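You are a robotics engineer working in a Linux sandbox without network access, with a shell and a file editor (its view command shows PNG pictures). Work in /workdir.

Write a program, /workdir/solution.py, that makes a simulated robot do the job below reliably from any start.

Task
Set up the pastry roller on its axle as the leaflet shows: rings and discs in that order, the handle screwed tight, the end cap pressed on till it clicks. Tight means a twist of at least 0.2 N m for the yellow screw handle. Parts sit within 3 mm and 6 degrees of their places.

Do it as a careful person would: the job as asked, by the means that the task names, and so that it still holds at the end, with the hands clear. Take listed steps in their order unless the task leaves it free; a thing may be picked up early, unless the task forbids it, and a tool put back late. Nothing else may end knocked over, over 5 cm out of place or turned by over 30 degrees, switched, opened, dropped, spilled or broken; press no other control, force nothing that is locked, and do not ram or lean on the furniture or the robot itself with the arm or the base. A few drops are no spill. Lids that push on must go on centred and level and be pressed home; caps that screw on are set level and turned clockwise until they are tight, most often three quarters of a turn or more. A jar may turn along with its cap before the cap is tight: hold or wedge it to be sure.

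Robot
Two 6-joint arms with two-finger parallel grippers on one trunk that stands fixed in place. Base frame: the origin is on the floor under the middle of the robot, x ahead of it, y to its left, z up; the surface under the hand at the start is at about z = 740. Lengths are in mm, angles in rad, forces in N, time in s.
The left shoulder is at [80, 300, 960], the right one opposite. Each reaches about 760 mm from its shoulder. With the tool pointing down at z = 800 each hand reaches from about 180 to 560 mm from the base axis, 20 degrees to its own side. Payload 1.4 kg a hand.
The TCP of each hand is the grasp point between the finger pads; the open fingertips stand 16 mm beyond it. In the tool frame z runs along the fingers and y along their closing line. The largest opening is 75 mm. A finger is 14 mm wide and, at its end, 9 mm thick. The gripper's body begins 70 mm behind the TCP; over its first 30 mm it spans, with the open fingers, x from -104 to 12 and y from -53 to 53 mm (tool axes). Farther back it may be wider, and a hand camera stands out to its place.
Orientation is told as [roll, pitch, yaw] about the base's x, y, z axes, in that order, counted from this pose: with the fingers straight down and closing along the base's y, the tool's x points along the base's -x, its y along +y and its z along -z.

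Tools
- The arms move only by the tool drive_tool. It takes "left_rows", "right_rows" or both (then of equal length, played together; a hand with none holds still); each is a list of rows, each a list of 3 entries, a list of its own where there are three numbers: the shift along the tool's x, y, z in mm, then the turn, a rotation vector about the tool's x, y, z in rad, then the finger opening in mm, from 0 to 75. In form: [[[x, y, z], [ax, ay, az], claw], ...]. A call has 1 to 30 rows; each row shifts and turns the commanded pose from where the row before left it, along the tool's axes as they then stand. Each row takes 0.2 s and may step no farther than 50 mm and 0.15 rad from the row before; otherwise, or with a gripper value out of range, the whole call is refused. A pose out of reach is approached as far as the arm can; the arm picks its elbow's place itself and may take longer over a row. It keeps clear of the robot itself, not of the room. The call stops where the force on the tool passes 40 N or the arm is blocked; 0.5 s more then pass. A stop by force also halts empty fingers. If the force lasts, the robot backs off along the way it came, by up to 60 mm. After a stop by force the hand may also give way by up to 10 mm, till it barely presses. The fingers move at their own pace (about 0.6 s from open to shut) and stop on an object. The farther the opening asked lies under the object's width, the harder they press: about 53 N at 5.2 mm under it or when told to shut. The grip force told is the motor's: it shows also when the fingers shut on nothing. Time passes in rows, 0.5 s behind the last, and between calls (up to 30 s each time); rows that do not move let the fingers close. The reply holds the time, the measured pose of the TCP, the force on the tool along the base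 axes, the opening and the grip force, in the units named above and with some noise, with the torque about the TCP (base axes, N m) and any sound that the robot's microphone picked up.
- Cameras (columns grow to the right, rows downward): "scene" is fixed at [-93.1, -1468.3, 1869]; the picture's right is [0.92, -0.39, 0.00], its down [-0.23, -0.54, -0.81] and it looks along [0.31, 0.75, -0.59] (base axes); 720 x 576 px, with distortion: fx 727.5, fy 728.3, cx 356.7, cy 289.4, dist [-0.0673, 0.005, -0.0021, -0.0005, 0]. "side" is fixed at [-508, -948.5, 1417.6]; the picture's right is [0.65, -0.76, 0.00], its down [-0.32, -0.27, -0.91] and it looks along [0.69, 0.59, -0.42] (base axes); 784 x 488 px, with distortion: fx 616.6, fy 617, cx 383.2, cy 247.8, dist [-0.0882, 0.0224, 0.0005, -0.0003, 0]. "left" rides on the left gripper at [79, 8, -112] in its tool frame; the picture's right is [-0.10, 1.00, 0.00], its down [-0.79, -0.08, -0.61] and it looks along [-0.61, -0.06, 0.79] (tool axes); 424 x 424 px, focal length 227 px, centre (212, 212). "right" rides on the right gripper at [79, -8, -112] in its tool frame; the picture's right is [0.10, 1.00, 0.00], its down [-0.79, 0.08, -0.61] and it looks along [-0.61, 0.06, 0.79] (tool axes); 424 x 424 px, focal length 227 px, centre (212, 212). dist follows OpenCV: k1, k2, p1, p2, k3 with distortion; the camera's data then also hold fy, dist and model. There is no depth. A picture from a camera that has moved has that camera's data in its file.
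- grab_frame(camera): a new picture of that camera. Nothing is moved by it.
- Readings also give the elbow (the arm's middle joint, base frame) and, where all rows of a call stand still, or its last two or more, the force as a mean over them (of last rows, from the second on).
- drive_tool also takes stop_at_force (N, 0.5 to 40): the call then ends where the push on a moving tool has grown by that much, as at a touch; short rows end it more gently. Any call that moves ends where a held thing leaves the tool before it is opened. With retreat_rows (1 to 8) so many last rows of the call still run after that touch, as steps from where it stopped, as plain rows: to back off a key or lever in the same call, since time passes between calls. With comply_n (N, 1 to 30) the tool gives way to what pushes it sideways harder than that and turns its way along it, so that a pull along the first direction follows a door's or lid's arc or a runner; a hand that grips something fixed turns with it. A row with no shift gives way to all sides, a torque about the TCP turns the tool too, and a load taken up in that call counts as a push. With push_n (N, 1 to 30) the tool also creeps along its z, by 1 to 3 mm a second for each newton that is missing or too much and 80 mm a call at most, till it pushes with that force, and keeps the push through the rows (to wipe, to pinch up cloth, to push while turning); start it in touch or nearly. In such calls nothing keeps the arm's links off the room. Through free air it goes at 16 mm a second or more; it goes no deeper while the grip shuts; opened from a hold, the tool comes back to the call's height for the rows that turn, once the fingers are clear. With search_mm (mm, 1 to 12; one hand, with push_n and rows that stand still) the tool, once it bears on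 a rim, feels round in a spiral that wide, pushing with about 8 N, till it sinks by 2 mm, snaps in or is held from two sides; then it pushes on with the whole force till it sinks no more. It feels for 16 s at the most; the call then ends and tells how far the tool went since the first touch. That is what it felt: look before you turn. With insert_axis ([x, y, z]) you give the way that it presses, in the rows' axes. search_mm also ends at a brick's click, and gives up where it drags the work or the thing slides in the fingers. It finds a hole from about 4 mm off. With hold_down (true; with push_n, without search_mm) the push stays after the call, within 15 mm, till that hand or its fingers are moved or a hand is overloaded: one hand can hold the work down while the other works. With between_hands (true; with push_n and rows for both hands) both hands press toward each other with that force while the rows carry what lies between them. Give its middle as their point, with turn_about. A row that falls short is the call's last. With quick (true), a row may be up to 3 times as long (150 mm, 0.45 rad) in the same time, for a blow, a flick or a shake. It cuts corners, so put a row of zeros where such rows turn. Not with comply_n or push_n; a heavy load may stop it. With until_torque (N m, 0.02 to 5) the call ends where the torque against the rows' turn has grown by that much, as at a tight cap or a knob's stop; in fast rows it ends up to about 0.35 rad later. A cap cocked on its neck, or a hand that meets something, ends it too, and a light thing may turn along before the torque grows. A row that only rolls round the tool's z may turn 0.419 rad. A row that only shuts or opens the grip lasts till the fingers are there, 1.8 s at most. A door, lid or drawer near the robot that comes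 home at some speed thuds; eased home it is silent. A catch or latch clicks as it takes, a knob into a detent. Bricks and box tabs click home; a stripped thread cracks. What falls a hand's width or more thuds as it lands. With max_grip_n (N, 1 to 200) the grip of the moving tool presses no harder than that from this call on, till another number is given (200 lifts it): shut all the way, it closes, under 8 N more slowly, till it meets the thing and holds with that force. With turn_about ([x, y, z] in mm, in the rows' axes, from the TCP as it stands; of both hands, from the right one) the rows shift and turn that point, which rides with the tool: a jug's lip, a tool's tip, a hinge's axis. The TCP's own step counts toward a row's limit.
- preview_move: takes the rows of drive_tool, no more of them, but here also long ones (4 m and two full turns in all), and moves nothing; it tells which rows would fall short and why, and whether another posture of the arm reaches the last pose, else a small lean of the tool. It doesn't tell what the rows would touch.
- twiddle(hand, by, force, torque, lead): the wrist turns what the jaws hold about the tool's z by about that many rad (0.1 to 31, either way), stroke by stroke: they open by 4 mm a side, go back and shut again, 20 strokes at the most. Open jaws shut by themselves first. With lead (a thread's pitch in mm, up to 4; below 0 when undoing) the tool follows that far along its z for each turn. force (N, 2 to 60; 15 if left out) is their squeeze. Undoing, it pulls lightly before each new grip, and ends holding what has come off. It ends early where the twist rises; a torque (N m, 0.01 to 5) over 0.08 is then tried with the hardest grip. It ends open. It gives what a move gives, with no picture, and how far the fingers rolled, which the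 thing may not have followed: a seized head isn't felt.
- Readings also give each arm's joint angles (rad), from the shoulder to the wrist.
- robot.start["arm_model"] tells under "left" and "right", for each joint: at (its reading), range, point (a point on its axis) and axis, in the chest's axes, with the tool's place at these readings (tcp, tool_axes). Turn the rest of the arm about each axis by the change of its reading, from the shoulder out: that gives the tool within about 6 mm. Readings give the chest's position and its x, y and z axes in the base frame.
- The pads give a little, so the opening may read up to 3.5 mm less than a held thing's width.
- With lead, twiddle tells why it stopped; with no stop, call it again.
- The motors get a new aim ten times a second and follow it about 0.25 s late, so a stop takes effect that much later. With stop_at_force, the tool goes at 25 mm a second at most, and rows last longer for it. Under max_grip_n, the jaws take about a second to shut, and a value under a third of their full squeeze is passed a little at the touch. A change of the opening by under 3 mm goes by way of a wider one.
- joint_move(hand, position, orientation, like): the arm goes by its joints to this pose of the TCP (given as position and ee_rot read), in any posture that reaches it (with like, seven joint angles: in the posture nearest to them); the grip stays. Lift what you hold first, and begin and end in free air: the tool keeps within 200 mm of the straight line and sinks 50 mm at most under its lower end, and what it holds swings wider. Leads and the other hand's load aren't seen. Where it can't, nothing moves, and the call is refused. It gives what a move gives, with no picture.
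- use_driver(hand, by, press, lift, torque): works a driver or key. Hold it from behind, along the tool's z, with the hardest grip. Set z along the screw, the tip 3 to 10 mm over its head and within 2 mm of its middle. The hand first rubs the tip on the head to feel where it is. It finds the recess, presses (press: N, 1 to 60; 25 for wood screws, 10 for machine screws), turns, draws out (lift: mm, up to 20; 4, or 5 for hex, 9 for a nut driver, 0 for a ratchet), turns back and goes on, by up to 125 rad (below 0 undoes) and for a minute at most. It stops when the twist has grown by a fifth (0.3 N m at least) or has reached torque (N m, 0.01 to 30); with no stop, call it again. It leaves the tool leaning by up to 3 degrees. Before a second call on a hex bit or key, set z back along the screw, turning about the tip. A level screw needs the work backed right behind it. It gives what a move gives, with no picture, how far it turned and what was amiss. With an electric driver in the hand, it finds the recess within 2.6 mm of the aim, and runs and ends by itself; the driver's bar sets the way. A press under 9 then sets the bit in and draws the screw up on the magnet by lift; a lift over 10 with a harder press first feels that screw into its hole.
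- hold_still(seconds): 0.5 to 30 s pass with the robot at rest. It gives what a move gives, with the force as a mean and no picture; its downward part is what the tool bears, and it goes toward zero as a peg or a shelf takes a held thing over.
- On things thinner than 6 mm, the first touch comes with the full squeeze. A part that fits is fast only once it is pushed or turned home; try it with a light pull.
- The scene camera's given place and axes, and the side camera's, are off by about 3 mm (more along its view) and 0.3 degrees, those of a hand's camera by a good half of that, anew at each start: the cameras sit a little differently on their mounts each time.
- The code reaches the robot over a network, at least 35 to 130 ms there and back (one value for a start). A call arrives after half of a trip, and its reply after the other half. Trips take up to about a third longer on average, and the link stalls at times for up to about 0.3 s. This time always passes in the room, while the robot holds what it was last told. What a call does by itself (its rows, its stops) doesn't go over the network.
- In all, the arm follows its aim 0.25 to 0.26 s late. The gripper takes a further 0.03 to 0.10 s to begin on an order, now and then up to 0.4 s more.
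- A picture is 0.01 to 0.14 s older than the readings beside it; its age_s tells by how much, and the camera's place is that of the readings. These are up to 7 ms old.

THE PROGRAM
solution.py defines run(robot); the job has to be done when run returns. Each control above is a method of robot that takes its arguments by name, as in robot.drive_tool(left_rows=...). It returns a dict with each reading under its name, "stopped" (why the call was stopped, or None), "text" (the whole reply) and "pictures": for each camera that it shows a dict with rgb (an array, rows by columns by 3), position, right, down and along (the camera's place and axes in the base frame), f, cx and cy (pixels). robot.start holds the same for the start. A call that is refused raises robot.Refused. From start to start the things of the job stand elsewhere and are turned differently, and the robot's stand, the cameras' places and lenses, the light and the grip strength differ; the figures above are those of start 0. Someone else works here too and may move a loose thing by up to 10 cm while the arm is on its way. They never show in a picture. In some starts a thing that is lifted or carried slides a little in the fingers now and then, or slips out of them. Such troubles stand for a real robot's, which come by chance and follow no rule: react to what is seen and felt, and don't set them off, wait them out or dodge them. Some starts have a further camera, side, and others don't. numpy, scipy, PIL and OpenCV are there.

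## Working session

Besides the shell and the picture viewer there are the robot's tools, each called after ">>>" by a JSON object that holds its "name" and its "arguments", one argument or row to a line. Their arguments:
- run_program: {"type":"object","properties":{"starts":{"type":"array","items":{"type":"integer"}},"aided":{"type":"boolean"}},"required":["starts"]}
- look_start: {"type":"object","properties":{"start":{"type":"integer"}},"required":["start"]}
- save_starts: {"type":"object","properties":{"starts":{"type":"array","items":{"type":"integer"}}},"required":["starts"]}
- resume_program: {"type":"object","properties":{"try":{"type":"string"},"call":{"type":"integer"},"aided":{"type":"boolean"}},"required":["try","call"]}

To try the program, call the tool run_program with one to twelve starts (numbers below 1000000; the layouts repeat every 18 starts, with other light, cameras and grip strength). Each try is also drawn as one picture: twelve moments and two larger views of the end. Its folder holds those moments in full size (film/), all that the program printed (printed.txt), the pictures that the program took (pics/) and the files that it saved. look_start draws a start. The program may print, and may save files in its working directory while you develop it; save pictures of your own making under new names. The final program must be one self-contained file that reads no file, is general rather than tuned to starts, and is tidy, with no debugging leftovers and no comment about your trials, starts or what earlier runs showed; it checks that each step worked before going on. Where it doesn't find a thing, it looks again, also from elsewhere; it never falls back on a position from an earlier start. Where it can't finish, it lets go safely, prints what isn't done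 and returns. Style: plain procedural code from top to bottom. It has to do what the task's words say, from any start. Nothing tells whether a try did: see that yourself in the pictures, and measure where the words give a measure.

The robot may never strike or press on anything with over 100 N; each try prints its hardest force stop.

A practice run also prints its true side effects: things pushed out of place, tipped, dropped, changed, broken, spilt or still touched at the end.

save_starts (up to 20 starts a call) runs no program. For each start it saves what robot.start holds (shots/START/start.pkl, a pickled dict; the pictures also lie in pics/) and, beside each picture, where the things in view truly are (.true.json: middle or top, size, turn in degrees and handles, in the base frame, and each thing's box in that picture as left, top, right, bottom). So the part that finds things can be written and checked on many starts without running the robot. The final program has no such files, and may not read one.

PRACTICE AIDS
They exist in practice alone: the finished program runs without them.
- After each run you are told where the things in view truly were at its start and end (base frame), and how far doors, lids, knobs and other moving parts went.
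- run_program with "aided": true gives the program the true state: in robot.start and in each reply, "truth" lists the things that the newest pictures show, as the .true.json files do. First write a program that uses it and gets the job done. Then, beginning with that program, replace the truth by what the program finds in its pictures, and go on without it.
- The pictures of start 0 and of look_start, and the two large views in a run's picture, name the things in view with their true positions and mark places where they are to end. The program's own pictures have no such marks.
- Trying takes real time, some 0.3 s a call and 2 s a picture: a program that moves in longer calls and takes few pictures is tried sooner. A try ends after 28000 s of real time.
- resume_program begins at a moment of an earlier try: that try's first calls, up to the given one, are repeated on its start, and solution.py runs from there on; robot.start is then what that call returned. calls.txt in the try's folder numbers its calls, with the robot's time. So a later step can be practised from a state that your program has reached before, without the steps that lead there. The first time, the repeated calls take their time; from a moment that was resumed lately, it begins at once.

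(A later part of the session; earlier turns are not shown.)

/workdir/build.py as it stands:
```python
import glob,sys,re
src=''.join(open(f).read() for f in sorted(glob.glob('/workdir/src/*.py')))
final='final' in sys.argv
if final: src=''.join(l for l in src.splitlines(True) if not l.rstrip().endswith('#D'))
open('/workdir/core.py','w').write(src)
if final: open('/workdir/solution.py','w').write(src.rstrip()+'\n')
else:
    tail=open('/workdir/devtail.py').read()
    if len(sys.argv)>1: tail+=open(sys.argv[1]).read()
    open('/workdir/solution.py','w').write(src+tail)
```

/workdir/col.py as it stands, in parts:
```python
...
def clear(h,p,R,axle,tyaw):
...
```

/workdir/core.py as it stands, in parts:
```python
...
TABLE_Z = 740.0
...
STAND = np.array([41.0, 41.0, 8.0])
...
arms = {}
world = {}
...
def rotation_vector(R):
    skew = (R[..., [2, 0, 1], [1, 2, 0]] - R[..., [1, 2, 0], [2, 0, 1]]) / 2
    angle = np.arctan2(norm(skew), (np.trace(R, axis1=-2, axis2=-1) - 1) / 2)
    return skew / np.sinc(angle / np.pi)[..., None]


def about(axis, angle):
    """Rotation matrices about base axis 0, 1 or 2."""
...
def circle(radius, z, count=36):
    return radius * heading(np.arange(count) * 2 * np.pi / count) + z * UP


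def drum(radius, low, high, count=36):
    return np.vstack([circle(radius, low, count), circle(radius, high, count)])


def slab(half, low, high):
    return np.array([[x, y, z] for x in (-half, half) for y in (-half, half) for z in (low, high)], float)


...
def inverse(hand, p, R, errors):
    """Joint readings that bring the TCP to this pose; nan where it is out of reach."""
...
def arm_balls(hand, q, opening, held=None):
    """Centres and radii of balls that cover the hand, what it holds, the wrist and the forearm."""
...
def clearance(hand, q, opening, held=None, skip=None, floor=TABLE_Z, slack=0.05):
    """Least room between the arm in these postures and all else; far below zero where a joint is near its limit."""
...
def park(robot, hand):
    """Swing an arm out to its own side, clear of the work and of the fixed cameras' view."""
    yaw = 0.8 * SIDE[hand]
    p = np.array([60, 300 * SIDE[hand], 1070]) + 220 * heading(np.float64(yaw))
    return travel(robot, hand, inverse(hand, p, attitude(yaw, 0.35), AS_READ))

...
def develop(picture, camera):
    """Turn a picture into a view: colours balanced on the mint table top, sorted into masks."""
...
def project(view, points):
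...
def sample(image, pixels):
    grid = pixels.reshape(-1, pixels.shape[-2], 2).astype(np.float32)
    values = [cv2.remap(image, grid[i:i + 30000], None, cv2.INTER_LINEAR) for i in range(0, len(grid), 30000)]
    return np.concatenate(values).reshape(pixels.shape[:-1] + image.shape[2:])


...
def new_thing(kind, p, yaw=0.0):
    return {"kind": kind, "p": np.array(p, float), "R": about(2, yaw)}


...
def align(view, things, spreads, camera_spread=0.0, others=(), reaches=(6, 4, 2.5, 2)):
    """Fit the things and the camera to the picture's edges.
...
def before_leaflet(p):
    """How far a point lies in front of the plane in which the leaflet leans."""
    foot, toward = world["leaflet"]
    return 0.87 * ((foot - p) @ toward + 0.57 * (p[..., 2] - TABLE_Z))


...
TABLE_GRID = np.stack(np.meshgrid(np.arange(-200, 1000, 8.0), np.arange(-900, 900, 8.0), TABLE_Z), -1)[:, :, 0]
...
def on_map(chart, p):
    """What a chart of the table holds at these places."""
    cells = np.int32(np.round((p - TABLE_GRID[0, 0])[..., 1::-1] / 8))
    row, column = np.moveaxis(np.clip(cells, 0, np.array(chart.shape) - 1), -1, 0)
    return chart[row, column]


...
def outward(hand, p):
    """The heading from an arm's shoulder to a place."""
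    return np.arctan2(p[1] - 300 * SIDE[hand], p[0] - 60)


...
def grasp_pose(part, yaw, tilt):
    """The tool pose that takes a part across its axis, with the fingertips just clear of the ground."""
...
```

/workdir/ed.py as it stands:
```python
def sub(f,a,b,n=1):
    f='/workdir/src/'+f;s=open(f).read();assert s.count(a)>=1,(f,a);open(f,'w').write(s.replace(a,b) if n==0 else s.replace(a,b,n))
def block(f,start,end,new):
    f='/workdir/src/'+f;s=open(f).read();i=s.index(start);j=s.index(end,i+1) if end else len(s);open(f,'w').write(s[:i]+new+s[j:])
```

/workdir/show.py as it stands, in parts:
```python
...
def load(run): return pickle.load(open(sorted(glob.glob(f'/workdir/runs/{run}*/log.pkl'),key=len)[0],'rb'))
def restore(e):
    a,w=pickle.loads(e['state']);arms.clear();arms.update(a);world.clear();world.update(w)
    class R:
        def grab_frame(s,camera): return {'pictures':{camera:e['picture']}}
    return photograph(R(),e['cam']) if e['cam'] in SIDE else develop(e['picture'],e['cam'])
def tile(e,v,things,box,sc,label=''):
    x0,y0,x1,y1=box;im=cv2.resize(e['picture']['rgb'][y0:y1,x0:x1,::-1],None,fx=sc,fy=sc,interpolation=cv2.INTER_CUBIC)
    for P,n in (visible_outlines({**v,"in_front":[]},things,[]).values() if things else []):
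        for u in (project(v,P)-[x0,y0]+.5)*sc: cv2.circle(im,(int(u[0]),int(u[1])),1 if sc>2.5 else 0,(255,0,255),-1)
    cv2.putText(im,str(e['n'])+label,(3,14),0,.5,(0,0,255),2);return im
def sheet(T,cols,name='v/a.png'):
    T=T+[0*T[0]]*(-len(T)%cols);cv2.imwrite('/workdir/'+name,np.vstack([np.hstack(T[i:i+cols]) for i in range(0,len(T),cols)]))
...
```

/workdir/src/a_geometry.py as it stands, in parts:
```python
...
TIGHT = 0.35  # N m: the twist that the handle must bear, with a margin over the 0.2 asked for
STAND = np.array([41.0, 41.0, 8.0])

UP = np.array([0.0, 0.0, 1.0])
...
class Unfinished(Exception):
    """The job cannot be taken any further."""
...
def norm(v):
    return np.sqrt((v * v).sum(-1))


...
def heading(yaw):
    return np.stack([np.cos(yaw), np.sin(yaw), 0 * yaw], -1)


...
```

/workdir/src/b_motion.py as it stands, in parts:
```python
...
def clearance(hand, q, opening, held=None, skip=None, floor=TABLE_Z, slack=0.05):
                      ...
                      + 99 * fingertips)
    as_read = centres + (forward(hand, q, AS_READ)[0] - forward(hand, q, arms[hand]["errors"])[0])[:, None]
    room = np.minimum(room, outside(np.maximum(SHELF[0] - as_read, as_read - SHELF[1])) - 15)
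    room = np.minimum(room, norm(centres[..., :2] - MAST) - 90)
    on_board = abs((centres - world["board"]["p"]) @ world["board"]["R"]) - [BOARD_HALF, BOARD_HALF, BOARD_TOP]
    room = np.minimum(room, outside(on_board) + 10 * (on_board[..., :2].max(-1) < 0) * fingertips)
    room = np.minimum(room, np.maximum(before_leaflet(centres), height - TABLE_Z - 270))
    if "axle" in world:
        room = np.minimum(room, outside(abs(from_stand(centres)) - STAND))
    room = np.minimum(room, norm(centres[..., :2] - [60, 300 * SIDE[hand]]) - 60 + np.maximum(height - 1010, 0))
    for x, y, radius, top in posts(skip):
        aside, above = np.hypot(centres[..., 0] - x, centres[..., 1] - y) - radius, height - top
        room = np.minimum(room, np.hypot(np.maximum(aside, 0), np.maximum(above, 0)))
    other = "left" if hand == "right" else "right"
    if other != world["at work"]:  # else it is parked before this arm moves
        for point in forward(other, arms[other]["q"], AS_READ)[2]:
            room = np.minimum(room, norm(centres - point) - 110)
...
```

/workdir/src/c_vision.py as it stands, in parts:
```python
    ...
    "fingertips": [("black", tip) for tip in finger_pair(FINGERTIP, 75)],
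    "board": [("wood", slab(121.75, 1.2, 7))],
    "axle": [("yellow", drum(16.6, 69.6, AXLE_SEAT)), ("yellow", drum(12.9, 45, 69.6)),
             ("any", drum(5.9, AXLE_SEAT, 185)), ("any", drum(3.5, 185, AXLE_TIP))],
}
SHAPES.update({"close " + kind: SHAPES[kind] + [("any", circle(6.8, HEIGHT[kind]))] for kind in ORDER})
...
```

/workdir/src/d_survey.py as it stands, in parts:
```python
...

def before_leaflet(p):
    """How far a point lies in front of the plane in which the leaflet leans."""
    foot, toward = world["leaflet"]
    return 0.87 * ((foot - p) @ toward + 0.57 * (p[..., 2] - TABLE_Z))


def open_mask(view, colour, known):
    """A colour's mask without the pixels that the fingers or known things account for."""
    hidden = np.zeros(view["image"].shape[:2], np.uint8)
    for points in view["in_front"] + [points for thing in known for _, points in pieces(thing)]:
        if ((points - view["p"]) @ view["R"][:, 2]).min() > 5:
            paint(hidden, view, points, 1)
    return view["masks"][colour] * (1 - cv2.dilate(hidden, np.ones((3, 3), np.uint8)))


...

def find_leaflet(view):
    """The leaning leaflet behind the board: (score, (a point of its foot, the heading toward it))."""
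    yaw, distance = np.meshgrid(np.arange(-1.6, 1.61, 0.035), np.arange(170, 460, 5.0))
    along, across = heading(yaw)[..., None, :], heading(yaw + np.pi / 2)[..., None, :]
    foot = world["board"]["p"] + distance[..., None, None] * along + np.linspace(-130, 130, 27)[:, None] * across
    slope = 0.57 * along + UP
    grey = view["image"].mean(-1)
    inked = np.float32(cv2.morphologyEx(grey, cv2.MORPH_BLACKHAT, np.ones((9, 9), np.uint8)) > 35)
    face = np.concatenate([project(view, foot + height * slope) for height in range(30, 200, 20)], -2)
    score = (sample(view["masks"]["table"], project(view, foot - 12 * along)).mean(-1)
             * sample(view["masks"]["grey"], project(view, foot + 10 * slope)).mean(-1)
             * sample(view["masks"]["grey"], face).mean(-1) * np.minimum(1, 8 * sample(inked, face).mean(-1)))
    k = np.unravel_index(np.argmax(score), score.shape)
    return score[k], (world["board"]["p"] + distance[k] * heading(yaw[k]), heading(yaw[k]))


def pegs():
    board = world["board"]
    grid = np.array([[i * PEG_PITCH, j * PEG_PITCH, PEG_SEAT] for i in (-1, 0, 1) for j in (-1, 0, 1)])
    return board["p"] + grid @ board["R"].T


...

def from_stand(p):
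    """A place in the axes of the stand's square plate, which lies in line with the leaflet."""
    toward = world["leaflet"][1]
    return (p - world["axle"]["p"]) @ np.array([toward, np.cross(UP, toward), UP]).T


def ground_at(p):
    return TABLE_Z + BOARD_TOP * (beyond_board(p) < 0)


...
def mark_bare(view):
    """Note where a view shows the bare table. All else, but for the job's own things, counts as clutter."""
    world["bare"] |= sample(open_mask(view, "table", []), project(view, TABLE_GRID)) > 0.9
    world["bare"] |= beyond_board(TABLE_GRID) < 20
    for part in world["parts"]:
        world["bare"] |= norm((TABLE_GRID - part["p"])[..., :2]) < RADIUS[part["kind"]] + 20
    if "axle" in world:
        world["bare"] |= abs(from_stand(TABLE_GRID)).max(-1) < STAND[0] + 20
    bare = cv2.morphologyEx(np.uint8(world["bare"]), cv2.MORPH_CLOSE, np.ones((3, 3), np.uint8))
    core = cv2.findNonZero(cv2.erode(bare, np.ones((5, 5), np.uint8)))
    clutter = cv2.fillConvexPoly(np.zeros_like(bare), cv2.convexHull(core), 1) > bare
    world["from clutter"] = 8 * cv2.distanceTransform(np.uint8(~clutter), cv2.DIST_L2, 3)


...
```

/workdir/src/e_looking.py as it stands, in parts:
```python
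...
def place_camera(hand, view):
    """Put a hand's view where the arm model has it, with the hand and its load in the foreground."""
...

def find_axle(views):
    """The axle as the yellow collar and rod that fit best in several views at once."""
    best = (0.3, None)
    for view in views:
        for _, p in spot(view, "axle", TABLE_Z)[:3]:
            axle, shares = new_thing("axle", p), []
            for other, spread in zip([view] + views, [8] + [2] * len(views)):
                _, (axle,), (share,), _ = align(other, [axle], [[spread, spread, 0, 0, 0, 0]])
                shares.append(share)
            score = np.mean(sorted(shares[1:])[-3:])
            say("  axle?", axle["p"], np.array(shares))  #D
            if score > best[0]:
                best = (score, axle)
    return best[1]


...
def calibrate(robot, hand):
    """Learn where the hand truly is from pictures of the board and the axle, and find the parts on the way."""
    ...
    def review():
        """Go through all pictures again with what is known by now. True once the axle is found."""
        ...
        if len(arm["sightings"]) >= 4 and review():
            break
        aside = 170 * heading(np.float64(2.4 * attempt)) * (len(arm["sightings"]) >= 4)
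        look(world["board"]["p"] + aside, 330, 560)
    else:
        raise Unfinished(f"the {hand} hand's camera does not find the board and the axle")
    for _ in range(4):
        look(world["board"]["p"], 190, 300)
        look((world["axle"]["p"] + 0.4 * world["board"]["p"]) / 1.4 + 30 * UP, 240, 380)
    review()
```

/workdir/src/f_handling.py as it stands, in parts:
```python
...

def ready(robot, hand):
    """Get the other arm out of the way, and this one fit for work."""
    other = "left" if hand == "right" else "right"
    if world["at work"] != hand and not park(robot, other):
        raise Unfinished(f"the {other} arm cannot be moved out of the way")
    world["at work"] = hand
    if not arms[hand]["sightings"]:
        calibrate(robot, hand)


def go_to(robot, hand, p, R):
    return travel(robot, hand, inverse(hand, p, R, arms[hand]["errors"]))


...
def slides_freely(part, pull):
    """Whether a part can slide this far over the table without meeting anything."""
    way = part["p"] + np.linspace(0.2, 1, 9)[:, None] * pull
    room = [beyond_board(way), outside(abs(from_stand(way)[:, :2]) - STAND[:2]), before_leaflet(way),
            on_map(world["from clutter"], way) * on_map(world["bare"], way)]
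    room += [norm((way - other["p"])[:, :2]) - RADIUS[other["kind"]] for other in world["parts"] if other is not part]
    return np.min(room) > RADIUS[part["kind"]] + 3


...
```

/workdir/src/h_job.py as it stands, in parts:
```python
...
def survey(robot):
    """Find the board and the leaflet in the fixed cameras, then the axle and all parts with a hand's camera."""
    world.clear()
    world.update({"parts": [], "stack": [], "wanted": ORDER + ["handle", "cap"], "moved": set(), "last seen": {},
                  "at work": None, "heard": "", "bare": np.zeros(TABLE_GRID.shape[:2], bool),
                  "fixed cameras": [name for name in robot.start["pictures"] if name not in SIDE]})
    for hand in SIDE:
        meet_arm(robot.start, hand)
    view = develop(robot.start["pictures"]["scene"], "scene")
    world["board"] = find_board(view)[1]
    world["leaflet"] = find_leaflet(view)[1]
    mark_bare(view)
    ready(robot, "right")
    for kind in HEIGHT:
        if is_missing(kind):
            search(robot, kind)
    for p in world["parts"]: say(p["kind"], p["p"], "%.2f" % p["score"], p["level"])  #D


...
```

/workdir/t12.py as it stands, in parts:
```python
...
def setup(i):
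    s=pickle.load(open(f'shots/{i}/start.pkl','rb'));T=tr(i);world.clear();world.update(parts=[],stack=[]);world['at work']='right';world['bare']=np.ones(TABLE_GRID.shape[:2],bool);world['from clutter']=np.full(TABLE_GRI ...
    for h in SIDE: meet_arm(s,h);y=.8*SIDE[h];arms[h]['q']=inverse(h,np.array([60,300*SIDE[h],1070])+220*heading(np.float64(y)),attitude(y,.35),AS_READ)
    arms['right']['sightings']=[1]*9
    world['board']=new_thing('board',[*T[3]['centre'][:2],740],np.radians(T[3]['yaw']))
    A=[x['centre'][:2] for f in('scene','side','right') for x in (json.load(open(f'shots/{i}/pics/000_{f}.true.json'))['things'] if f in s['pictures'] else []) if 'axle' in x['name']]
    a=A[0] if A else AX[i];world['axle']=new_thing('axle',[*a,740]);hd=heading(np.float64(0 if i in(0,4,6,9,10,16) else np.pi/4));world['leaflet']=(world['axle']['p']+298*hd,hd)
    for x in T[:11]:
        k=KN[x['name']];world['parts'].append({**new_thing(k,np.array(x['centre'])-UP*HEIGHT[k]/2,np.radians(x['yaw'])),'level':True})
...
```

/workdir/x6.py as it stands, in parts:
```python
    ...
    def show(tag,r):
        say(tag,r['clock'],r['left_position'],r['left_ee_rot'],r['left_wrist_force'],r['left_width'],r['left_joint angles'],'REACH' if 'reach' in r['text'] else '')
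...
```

```bash
cd /workdir && cat > t44.py <<'E'
from core import *
import pickle,sys,time,core
a,w=pickle.load(open(f'runs/{sys.argv[1]}/a_{sys.argv[2]}.pkl','rb'));arms.clear();arms.update(a);world.clear();world.update(w)
p=[p for p in world['parts'] if p['kind']==sys.argv[3]][0];h=sys.argv[4]
print(world['leaflet'],before_leaflet(p['p']),on_map(world['from clutter'],p['p']),on_map(world['bare'],p['p']))
for turn in(-.4,0,.4):
  for tilt in (.3,.5,.7,.9):
    P,R=grasp_pose(p,np.float64(outward(h,p['p'])+turn),np.float64(tilt));q=inverse(h,P,R,arms[h]['errors'])
    if np.isnan(q).any(): print(turn,tilt,'nan');continue
    c,r=arm_balls(h,q,48);cl=np.hypot(on_map(world["from clutter"],c),np.maximum(c[:,2]-TABLE_Z-45,0))-r
    print(turn,tilt,clearance(h,q[None],48,None,p),'leaflet %.0f clutter %.0f'%((np.maximum(before_leaflet(c),c[:,2]-TABLE_Z-270)-r).min(),cl[16:].min()),q)
im=np.dstack([world['bare']*120,world['bare']*200,(world['from clutter']==0)*255]).astype(np.uint8)
for x in world['parts']: cv2.circle(im,tuple(np.int32((x['p']-TABLE_GRID[0,0])[:2]/8).tolist()),2,(255,255,255),-1)
cv2.imwrite('v/a.png',cv2.resize(im[::-1],None,fx=3,fy=3,interpolation=0))
E
python3 t44.py 021_start60 10 cap right
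```

```text
(array([ 673.72, -189.7 ,  740.  ]), array([ 0.97, -0.23, -0.  ])) -18.25779379703999 101.6232 True
-0.4 0.3 nan
-0.4 0.5 [-33.5] leaflet -33 clutter 43 [-0.28  1.25  0.76  0.64  1.76  0.35]
-0.4 0.7 [-33.59] leaflet -34 clutter 43 [-0.26  1.07  1.21  0.18  1.84  0.33]
-0.4 0.9 [-33.68] leaflet -34 clutter 40 [-0.23  1.    1.49 -0.22  1.93  0.29]
0 0.3 nan
0 0.5 [-24.46] leaflet -24 clutter 54 [-0.31  1.2   0.86  0.55  1.56 -0.03]
0 0.7 [-24.62] leaflet -25 clutter 54 [-0.31  1.03  1.29  0.08  1.56 -0.03]
0 0.9 [-24.76] leaflet -25 clutter 52 [-0.31  0.97  1.57 -0.33  1.55 -0.03]
0.4 0.3 nan
0.4 0.5 [-30.86] leaflet -31 clutter 57 [-0.34  1.24  0.77  0.63  1.36 -0.41]
0.4 0.7 [-30.99] leaflet -31 clutter 64 [-0.37  1.06  1.22  0.18  1.27 -0.39]
0.4 0.9 [-31.1] leaflet -31 clutter 64 [-0.4   1.    1.49 -0.22  1.18 -0.35]
```

```bash
cd /workdir && cat > t45.py <<'E'
from core import *
import pickle,glob,json
for f in sorted(glob.glob('runs/0[12]*/a_0.pkl')):
    a,w=pickle.load(open(f,'rb'))
    if 'axle' not in w: continue
    foot,t=w['leaflet'];print(f.split('/')[1],'%.0f'%np.degrees(np.arctan2(t[1],t[0])),'%.0f'%((foot-w['axle']['p'])@t),'%.0f'%((foot-w['board']['p'])@t),end=' | ')
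print()
for i in range(18):
    for f in glob.glob(f'shots/{i}/pics/000_s*.true.json'):
        T=json.load(open(f))['things'];l=[x for x in T if x['name']=='leaflet']
        if l: print(i,l[0]['centre'],l[0]['yaw'],l[0].get('size'),end=' | ');break
E
python3 t45.py; ls shots | wc -l; ls runs/021_start60 runs/021_start60/film runs/021_start60/pics | head -50 | tr '\n' ' '
```

```text
010_start0 1 289 265 | 010_start1 45 303 265 | 010_start15 43 290 230 | 010_start3 45 279 240 | 015_start19 45 303 265 | 015_start20 55 338 285 | 015_start22 -3 318 285 | 015_start25 45 308 275 | 015_start26 41 310 290 | 015_start27 -9 278 295 | 020_start35 45 273 230 | 020_start37 47 310 265 | 020_start38 53 333 285 | 020_start41 49 304 280 | 020_start43 39 299 285 | 020_start44 43 337 295 | 021_start54 3 302 270 | 021_start57 45 293 245 | 021_start60 -13 236 265 | 021_start64 1 328 305 | 021_start65 43 297 265 | 021_start66 45 290 250 | 021_start67 53 337 295 | 021_start68 49 320 275 | 021_start69 41 278 225 | 021_start70 3 317 265 | 
5 [275.0, 696.0, 873.0] -45.0 [420.0, 193.0, 265.0] | 7 [310.0, 661.0, 873.0] -45.0 [420.0, 193.0, 265.0] | 18
runs/021_start60: a_0.pkl a_1.pkl a_10.pkl a_2.pkl a_3.pkl a_4.pkl a_5.pkl a_6.pkl a_7.pkl a_8.pkl a_9.pkl calls.txt film film.png log.pkl pics printed.txt say.txt solution.py  runs/021_start60/film: 00_0s.png 01_36s.png 02_68s.png 03_109s.png 04_143s.png 05_178s.png 06_238s.png 07_296s.png 08_372s.png 09_468s.png 10_580s.png 11_708s.png  runs/021_start60/pics: 000_left.json 000_left.png 000_right.json 000_right.png 000_scene.json 000_scene.png 000_side.json 000_side.png 004_right.json 004_right.png 007_right.json 007_right.png 009_right.json 009_right.png 
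```

View /workdir/runs/021_start60/film.png

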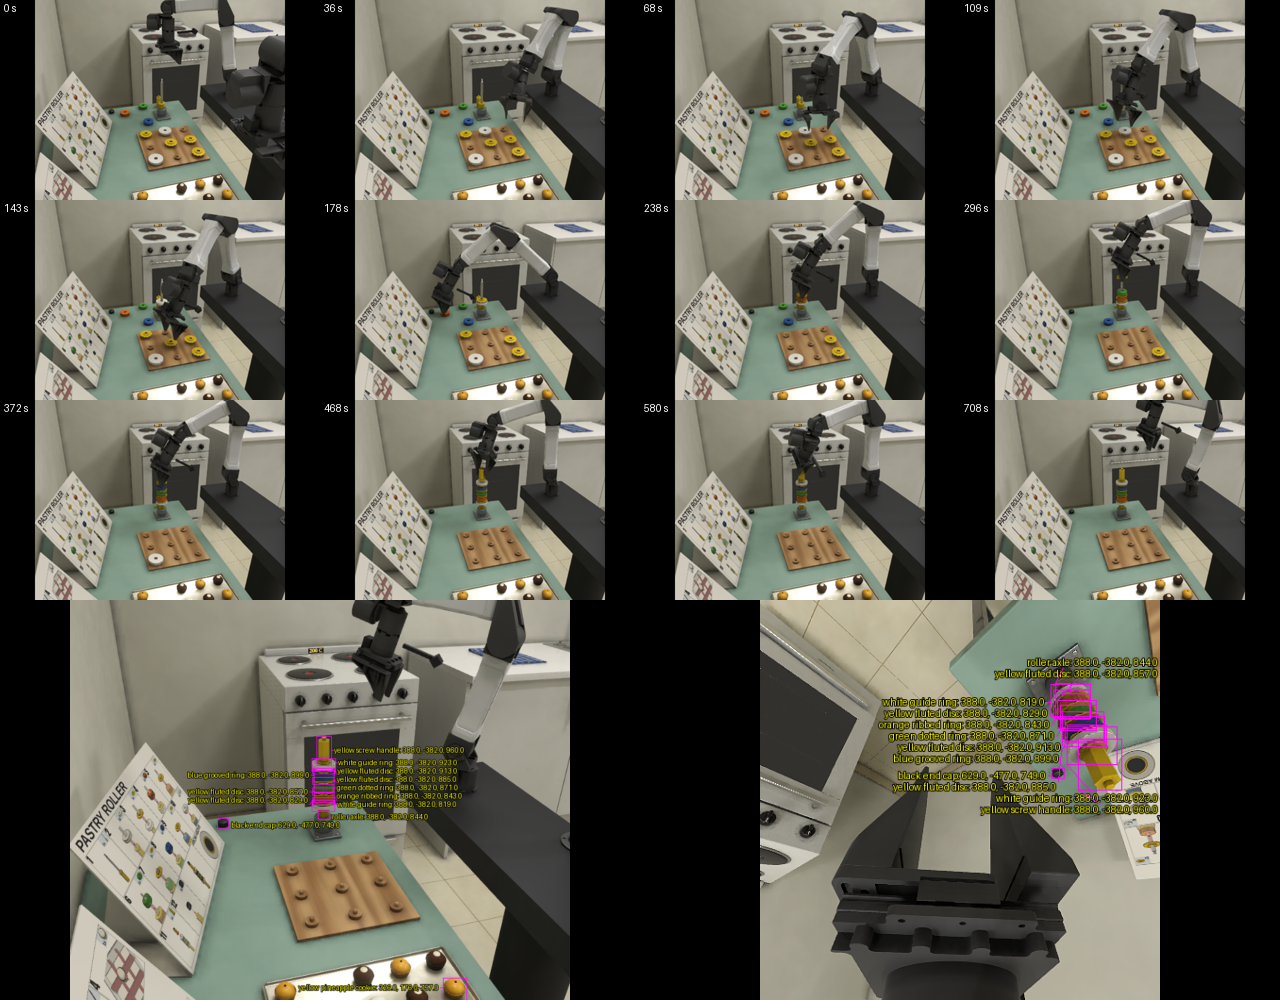

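```bash
cd /workdir && python3 - <<'E'
from ed import *
block('d_survey.py','def before_leaflet(','def open_mask(','''def before_leaflet(p):
    """How far a point lies in front of the leaning leaflet, or beside it."""
    foot, toward, half_width = world["leaflet"]
    aside = abs((p - foot) @ np.cross(UP, toward)) - half_width
    return np.maximum(0.87 * ((foot - p) @ toward + LEAFLET_LEAN * (p[..., 2] - TABLE_Z)), aside)


''')
block('d_survey.py','def find_leaflet(','def pegs(','''def foot_line(origin, yaw, distance, span):
    """Points along the foot of a leaflet that lies this far toward yaw, the way toward it and the way up its face."""
    along, across = heading(yaw)[..., None, :], heading(yaw + np.pi / 2)[..., None, :]
    return origin + distance[..., None, None] * along + span[:, None] * across, along, LEAFLET_LEAN * along + UP


def find_leaflet(view):
    """The leaflet behind the board, roughly: the middle of its foot, the heading toward it, and its half width."""
    yaw, distance = np.meshgrid(np.arange(-1.6, 1.61, 0.035), np.arange(170, 460, 5.0))
    foot, along, slope = foot_line(world["board"]["p"], yaw, distance, np.linspace(-130, 130, 27))
    grey = view["image"].mean(-1)
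    inked = np.float32(cv2.morphologyEx(grey, cv2.MORPH_BLACKHAT, np.ones((9, 9), np.uint8)) > 35)
    face = np.concatenate([project(view, foot + height * slope) for height in range(30, 200, 20)], -2)
    score = (sample(view["masks"]["table"], project(view, foot - 12 * along)).mean(-1)
             * sample(view["masks"]["grey"], project(view, foot + 10 * slope)).mean(-1)
             * sample(view["masks"]["grey"], face).mean(-1) * np.minimum(1, 8 * sample(inked, face).mean(-1)))
    k = np.unravel_index(np.argmax(score), score.shape)
    return foot[k].mean(0), along[k][0], 1000.0


def refine_leaflet(views):
    """Set the leaflet's foot on the line where the views show the table meeting paper, up to where bare table shows."""
    middle, toward, _ = world["leaflet"]
    yaw, distance = np.meshgrid(np.arctan2(toward[1], toward[0]) + np.arange(-0.3, 0.31, 0.015), np.arange(-45, 46, 3))
    foot, along, slope = foot_line(middle, yaw, distance, np.arange(-600, 601, 15))
    meeting = sum(sample(view["masks"]["table"], project(view, foot - gap * along))
                  * sample(view["masks"]["grey"], project(view, foot + gap * slope))
                  for view in views for gap in (4, 8, 14))
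    k = np.unravel_index(np.argmax(meeting[..., 25:56].sum(-1)), yaw.shape)
    bare = on_map(world["bare"], foot[k] + 20 * along[k])
    paper = np.flatnonzero(np.convolve((meeting[k] > 0.5) & ~bare, np.ones(3), "same") > 2)
    if len(paper) > 10:
        first, last = foot[k][paper[[0, -1]]]
        world["leaflet"] = (first + last) / 2, along[k][0], norm(last - first) / 2 + 45


''')
sub('a_geometry.py','STAND = ','LEAFLET_LEAN = 0.57\nSTAND = ')
sub('h_job.py','world["leaflet"] = find_leaflet(view)[1]','world["leaflet"] = find_leaflet(view)')
sub('e_looking.py','''240, 380)
    review()''','''240, 380)
    review()
    return views
''')
sub('h_job.py','''    ready(robot, "right")
''','''    make_room(robot, "right")
    refine_leaflet([view] + calibrate(robot, "right"))
''')
block('f_handling.py','def ready(','def go_to(','''def make_room(robot, hand):
    """Get the other arm out of this one's way."""
    other = "left" if hand == "right" else "right"
    if world["at work"] != hand and not park(robot, other):
        raise Unfinished(f"the {other} arm cannot be moved out of the way")
    world["at work"] = hand


def ready(robot, hand):
    """Make an arm fit for work."""
    make_room(robot, hand)
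    if not arms[hand]["sightings"]:
        calibrate(robot, hand)


''')
E
sed -i "s/world\['leaflet'\]=(world\['axle'\]\['p'\]+298\*hd,hd)/world['leaflet']=(world['axle']['p']+298*hd,hd,1000.)/" t12.py
python3 - <<'E'
s=open('/workdir/show.py').read()
s=s.replace("world.clear();world.update(w)\n","world.clear();world.update(w);world['leaflet']=(*world['leaflet'],1000.)[:3];[arms[h].setdefault('failed grasps',[]) for h in arms]\n")
open('/workdir/show.py','w').write(s)
E
python3 build.py; cat > t46.py <<'E'
from show import *
import json,time
from PIL import Image
for run in sys.argv[1:]:
    L=load(run);E=[e for e in L['log'] if e['cam']=='right'][:12];V=[restore(e) for e in E]
    a,w=pickle.load(open(f'runs/{run}/a_0.pkl','rb'));arms.clear();arms.update(a);world.clear();world.update(w);world['leaflet']=(*w['leaflet'],1000.)[:3]
    V=[place_camera('right',v) for v in V];j=json.load(open(f'runs/{run}/pics/000_scene.json'));j=j.get('camera',j)
    V.append(develop({**j,'rgb':np.array(Image.open(f'runs/{run}/pics/000_scene.png').convert('RGB'))},'scene'))
    t0=time.time();refine_leaflet(V);foot,t,hw=world['leaflet'];c=(foot-w['axle']['p'])@np.cross(UP,t)
    print(run,'%.1f'%np.degrees(np.arctan2(t[1],t[0])),'%.0f'%((foot-w['axle']['p'])@t),'ends rel axle %.0f %.0f'%(c-hw,c+hw),'%.1fs'%(time.time()-t0))
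E
cat runs/021_start60/pics/000_scene.json; python3 t46.py $(cd runs; ls -d 020* 021* 015_start2[07])
```

```text
{"position": [688.7, 672.6, 1392.8], "right": [-0.9636, 0.2673, 0.0], "down": [0.1222, 0.4406, -0.8894], "along": [-0.2377, -0.857, -0.4572], "f": 727.5, "cx": 356.7, "cy": 289.4, "fy": 728.3, "dist": [-0.0673, 0.005, -0.0021, -0.0005, 0], "model": "radial", "age_s": 0.093}015_start20 53.0 329 ends rel axle -42 423 0.4s
015_start27 -6.9 293 ends rel axle -79 386 0.5s
020_start35 45.6 285 ends rel axle -38 442 0.4s
020_start37 44.1 294 ends rel axle -27 858 0.4s
020_start38 52.7 330 ends rel axle -36 429 0.4s
020_start41 47.8 304 ends rel axle -79 386 0.4s
020_start43 44.7 317 ends rel axle -61 809 0.4s
020_start44 44.4 338 ends rel axle -109 341 0.6s
021_start54 -0.9 286 ends rel axle -79 386 0.6s
021_start57 48.1 303 ends rel axle -125 340 0.6s
021_start60 -13.5 239 ends rel axle 43 493 0.6s
021_start64 -0.3 331 ends rel axle -120 345 0.6s
021_start65 44.4 309 ends rel axle -46 659 0.5s
021_start66 46.4 306 ends rel axle -78 837 0.5s
021_start67 50.1 327 ends rel axle -70 410 0.5s
021_start68 47.8 326 ends rel axle -100 605 0.4s
021_start69 40.7 287 ends rel axle -53 412 0.5s
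021_start70 8.6 333 ends rel axle -149 316 0.4s
```

```bash
cd /workdir && python3 - <<'E'
from ed import *
block('d_survey.py','def from_stand(','def ground_at(','''def from_stand(p):
    """A place in the axes of the square plate under the axle."""
    return (p - world["axle"]["p"]) @ world["axle"]["plate"]


''')
sub('e_looking.py','''                best = (score, axle)
    return best[1]
''','''                best = (score, {**axle, "plate": plate_axes(views, axle["p"])})
    return best[1]
''')
sub('e_looking.py','def find_axle(views):','''def plate_axes(views, p):
    """How the square plate at this place is turned: so that its corners cover the table where none shows."""
    axes = about(2, np.arange(0, np.pi / 2, 0.03))
    corners = np.vstack([circle(radius, STAND[2], 8)[1::2] for radius in range(44, 58, 2)])
    corners = p + corners @ np.swapaxes(axes, 1, 2)
    return axes[np.argmin(sum(sample(view["masks"]["table"], project(view, corners)).sum(1) for view in views))]


def find_axle(views):''')
s=open('/workdir/show.py').read()
s=s.replace(";[arms[h].setdefault",";world.get('axle',{}).setdefault('plate',np.eye(3));[arms[h].setdefault")
open('/workdir/show.py','w').write(s)
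s=open('/workdir/t12.py').read()
s=s.replace("world['leaflet']=","world['axle']['plate']=about(2,np.arctan2(hd[1],hd[0]));world['leaflet']=")
open('/workdir/t12.py','w').write(s)
s=open('/workdir/t46.py').read()
s=s.replace("'%.1fs'%(time.time()-t0))","'plate %.0f'%np.degrees(rotation_vector(plate_axes(V[:-1],w['axle']['p']))[2]))")
open('/workdir/t46.py','w').write(s)
E
python3 build.py; python3 t46.py $(cd runs; ls -d 020* 021_start[56]*) | awk '{printf "%s %s | ", $1, $NF}'
```

```text
020_start35 53 | 020_start37 38 | 020_start38 48 | 020_start41 52 | 020_start43 40 | 020_start44 45 | 021_start54 7 | 021_start57 46 | 021_start60 84 | 021_start64 81 | 021_start65 40 | 021_start66 46 | 021_start67 46 | 021_start68 38 | 021_start69 50 | 
```

```bash
cd /workdir && python3 - <<'E'
from ed import *
block('e_looking.py','def plate_axes(','def find_axle(','''def plate_axes(views, p):
    """How the square plate at this place is turned: so that it fits the most edges in the views."""
    shape, column = [("any", slab(STAND[0], 0, STAND[2]))], {**new_thing("column", p), "shape": [("grey", drum(26, 0, 70))]}

    def support(yaw):
        plate = {**new_thing("plate", p, yaw), "shape": shape}
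        return sum(align(view, [plate], [[1, 1, 0, 0, 0, 0]], 0.0, [column], (2,))[0]["support"] for view in views)

    return about(2, max(np.arange(0, np.pi / 2, 0.05), key=support))


''')
E
python3 build.py; time python3 t46.py $(cd runs; ls -d 020* 021_start[56]*) | awk '{printf "%s %s | ", $1, $NF}'
```

```text
020_start35 37 | 020_start37 46 | 020_start38 46 | 020_start41 57 | 020_start43 43 | 020_start44 54 | 021_start54 89 | 021_start57 46 | 021_start60 0 | 021_start64 0 | 021_start65 46 | 021_start66 46 | 021_start67 46 | 021_start68 43 | 021_start69 46 | 
real	0m25.111s
user	0m23.293s
sys	0m1.960s
```

```bash
cd /workdir && cat > t47.py <<'E'
from show import *
T=[]
for run in sys.argv[1:]:
    L=load(run);E=[e for e in L['log'] if e['cam']=='right'][:12];V=[restore(e) for e in E]
    a,w=pickle.load(open(f'runs/{run}/a_0.pkl','rb'));arms.clear();arms.update(a);world.clear();world.update(w)
    V=[place_camera('right',v) for v in V];p=w['axle']['p'];pl={**new_thing('plate',p,np.pi/4),'shape':[('any',slab(41,0,8))]};k=0
    for e,v in zip(E,V):
        u=project(v,p[None])[0]
        if 60<u[0]<364 and 40<u[1]<300 and k<5:
            x,y=int(u[0]),int(max(u[1],60));T.append(tile(e,v,[pl],[x-60,y-60,x+60,y+60],2.5));k+=1
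    T+=[0*T[0]]*(5-k)
sheet(T,5)
E
python3 t47.py 020_start35 020_start41 020_start44
```

```text
(no output)
```

View /workdir/v/a.png

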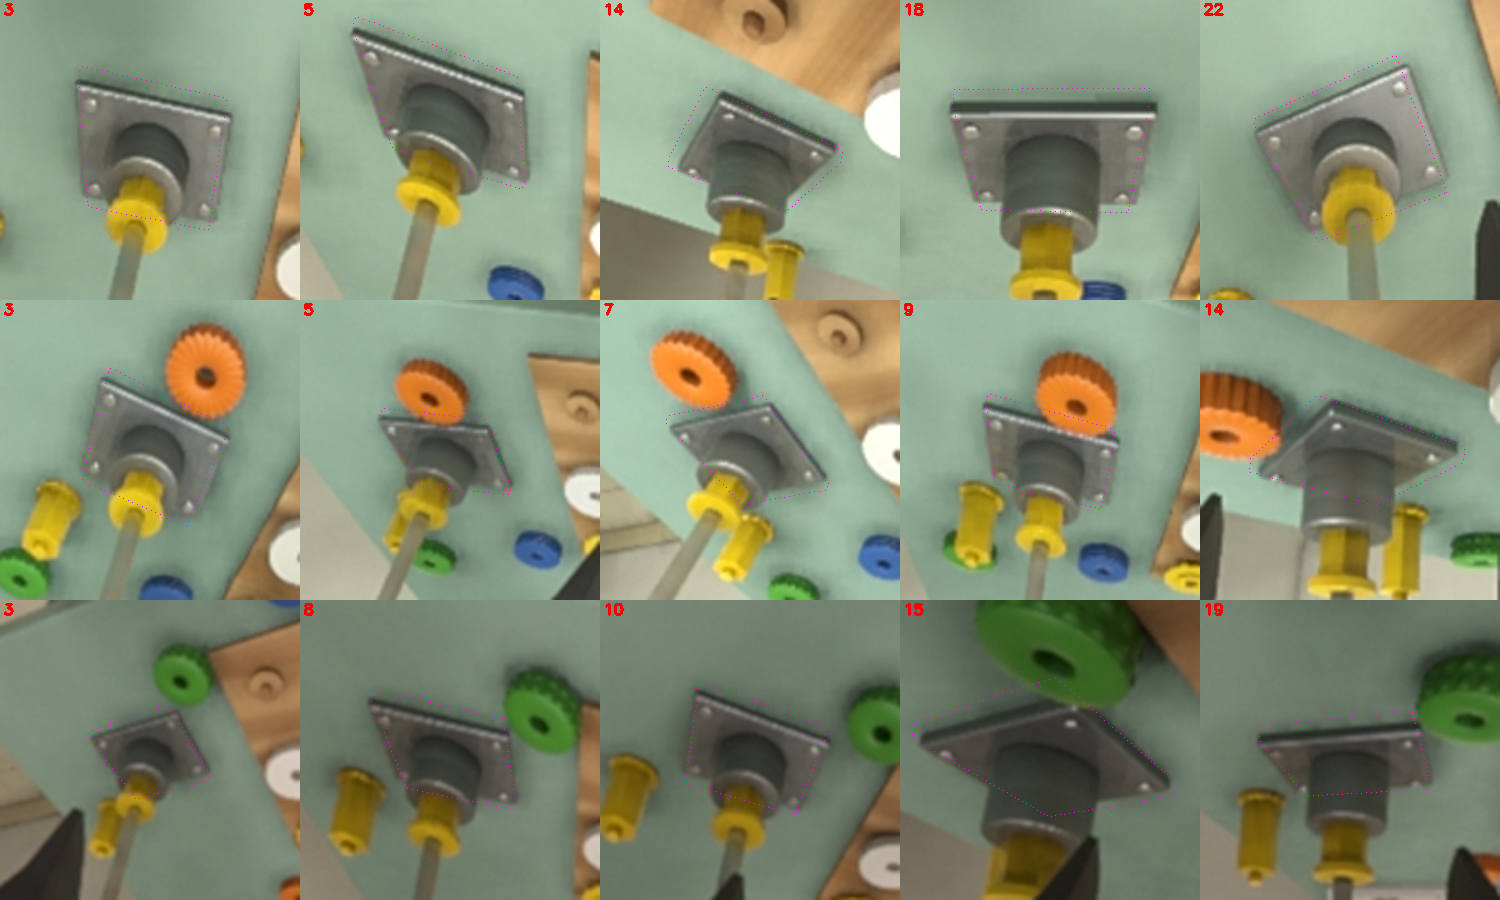

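```bash
cd /workdir && cat > t48.py <<'E'
from show import *
D=[]
for run,y in (('020_start35',np.pi/4),('020_start44',np.pi/4),('021_start54',0.)):
    L=load(run);E=[e for e in L['log'] if e['cam']=='right'][:12];V=[restore(e) for e in E]
    a,w=pickle.load(open(f'runs/{run}/a_0.pkl','rb'));arms.clear();arms.update(a);world.clear();world.update(w)
    D.append(([place_camera('right',v) for v in V],w['axle']['p'],y))
res=[]
for a in(34,35,36,37,38):
  for b in (41,42,43,44,45):
    for h in (5,6.5):
      sh=[('any',slab(1,0,h)*[a,b,1])]
      res.append((sum(align(v,[{**new_thing('x',p,y),'shape':sh}],[[.5,.5,0,0,0,0]],0.,[{**new_thing("column", p), "shape": [("grey", drum(24, 0, 70))]}],(2,))[0]['support'] for V,p,y in D for v in V),a,b,h))
print(sorted(res)[-6:])
E
python3 t48.py
```

```text
[(np.float64(1643.0), 35, 45, 5), (np.float64(1661.0), 34, 45, 6.5), (np.float64(1685.0), 35, 44, 6.5), (np.float64(1688.0), 37, 45, 6.5), (np.float64(1720.0), 36, 45, 6.5), (np.float64(1770.0), 35, 45, 6.5)]
```

```bash
cd /workdir && python3 - <<'E'
from ed import *
sub('a_geometry.py','STAND = np.array([41.0, 41.0, 8.0])','PLATE = np.array([35.5, 45.5, 6.5])  # half depth, half width and height of the plate under the axle')
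sub('a_geometry.py','''    "''','''    "''',1) if False else None
sub('c_vision.py','''    "board": [("wood", slab(121.75, 1.2, 7))],
''','''    "board": [("wood", slab(121.75, 1.2, 7))],
    "plate": [("any", slab(1, 0, 1) * PLATE)],
    "column": [("grey", drum(24, 0, 70))],
''')
block('e_looking.py','def plate_axes(','def find_axle(','''def plate_axes(views, p):
    """How the plate at this place is turned: so that it matches the most edges in the views."""
    def support(yaw):
        plate, column = new_thing("plate", p, yaw), new_thing("column", p)
        return sum(align(view, [plate], [[1, 1, 0, 0, 0, 0]], 0.0, [column], (2,))[0]["support"] for view in views)

    return about(2, max(np.arange(0, np.pi, 0.06), key=support))


''')
sub('e_looking.py','''                best = (score, {**axle, "plate": plate_axes(views, axle["p"])})
    return best[1]
''','''                best = (score, axle)
    return best[1] and {**best[1], "plate": plate_axes(views, best[1]["p"])}
''')
sub('b_motion.py','abs(from_stand(centres)) - STAND)','abs(from_stand(centres)) - PLATE - 1)')
sub('d_survey.py','abs(from_stand(TABLE_GRID)).max(-1) < STAND[0] + 20','(abs(from_stand(TABLE_GRID)) < PLATE + 20).all(-1)')
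sub('d_survey.py','of the square plate','of the plate')
sub('f_handling.py','STAND[:2]','PLATE[:2]')
E
grep -n STAND src/*; python3 build.py; time python3 t46.py $(cd runs; ls -d 020* 021_start[56]*) | awk '{printf "%s %s | ", $1, $NF}'
```

```text
020_start35 45 | 020_start37 45 | 020_start38 45 | 020_start41 45 | 020_start43 45 | 020_start44 45 | 021_start54 0 | 021_start57 45 | 021_start60 0 | 021_start64 0 | 021_start65 45 | 021_start66 45 | 021_start67 45 | 021_start68 45 | 021_start69 45 | 
real	0m33.044s
user	0m31.752s
sys	0m1.832s
```

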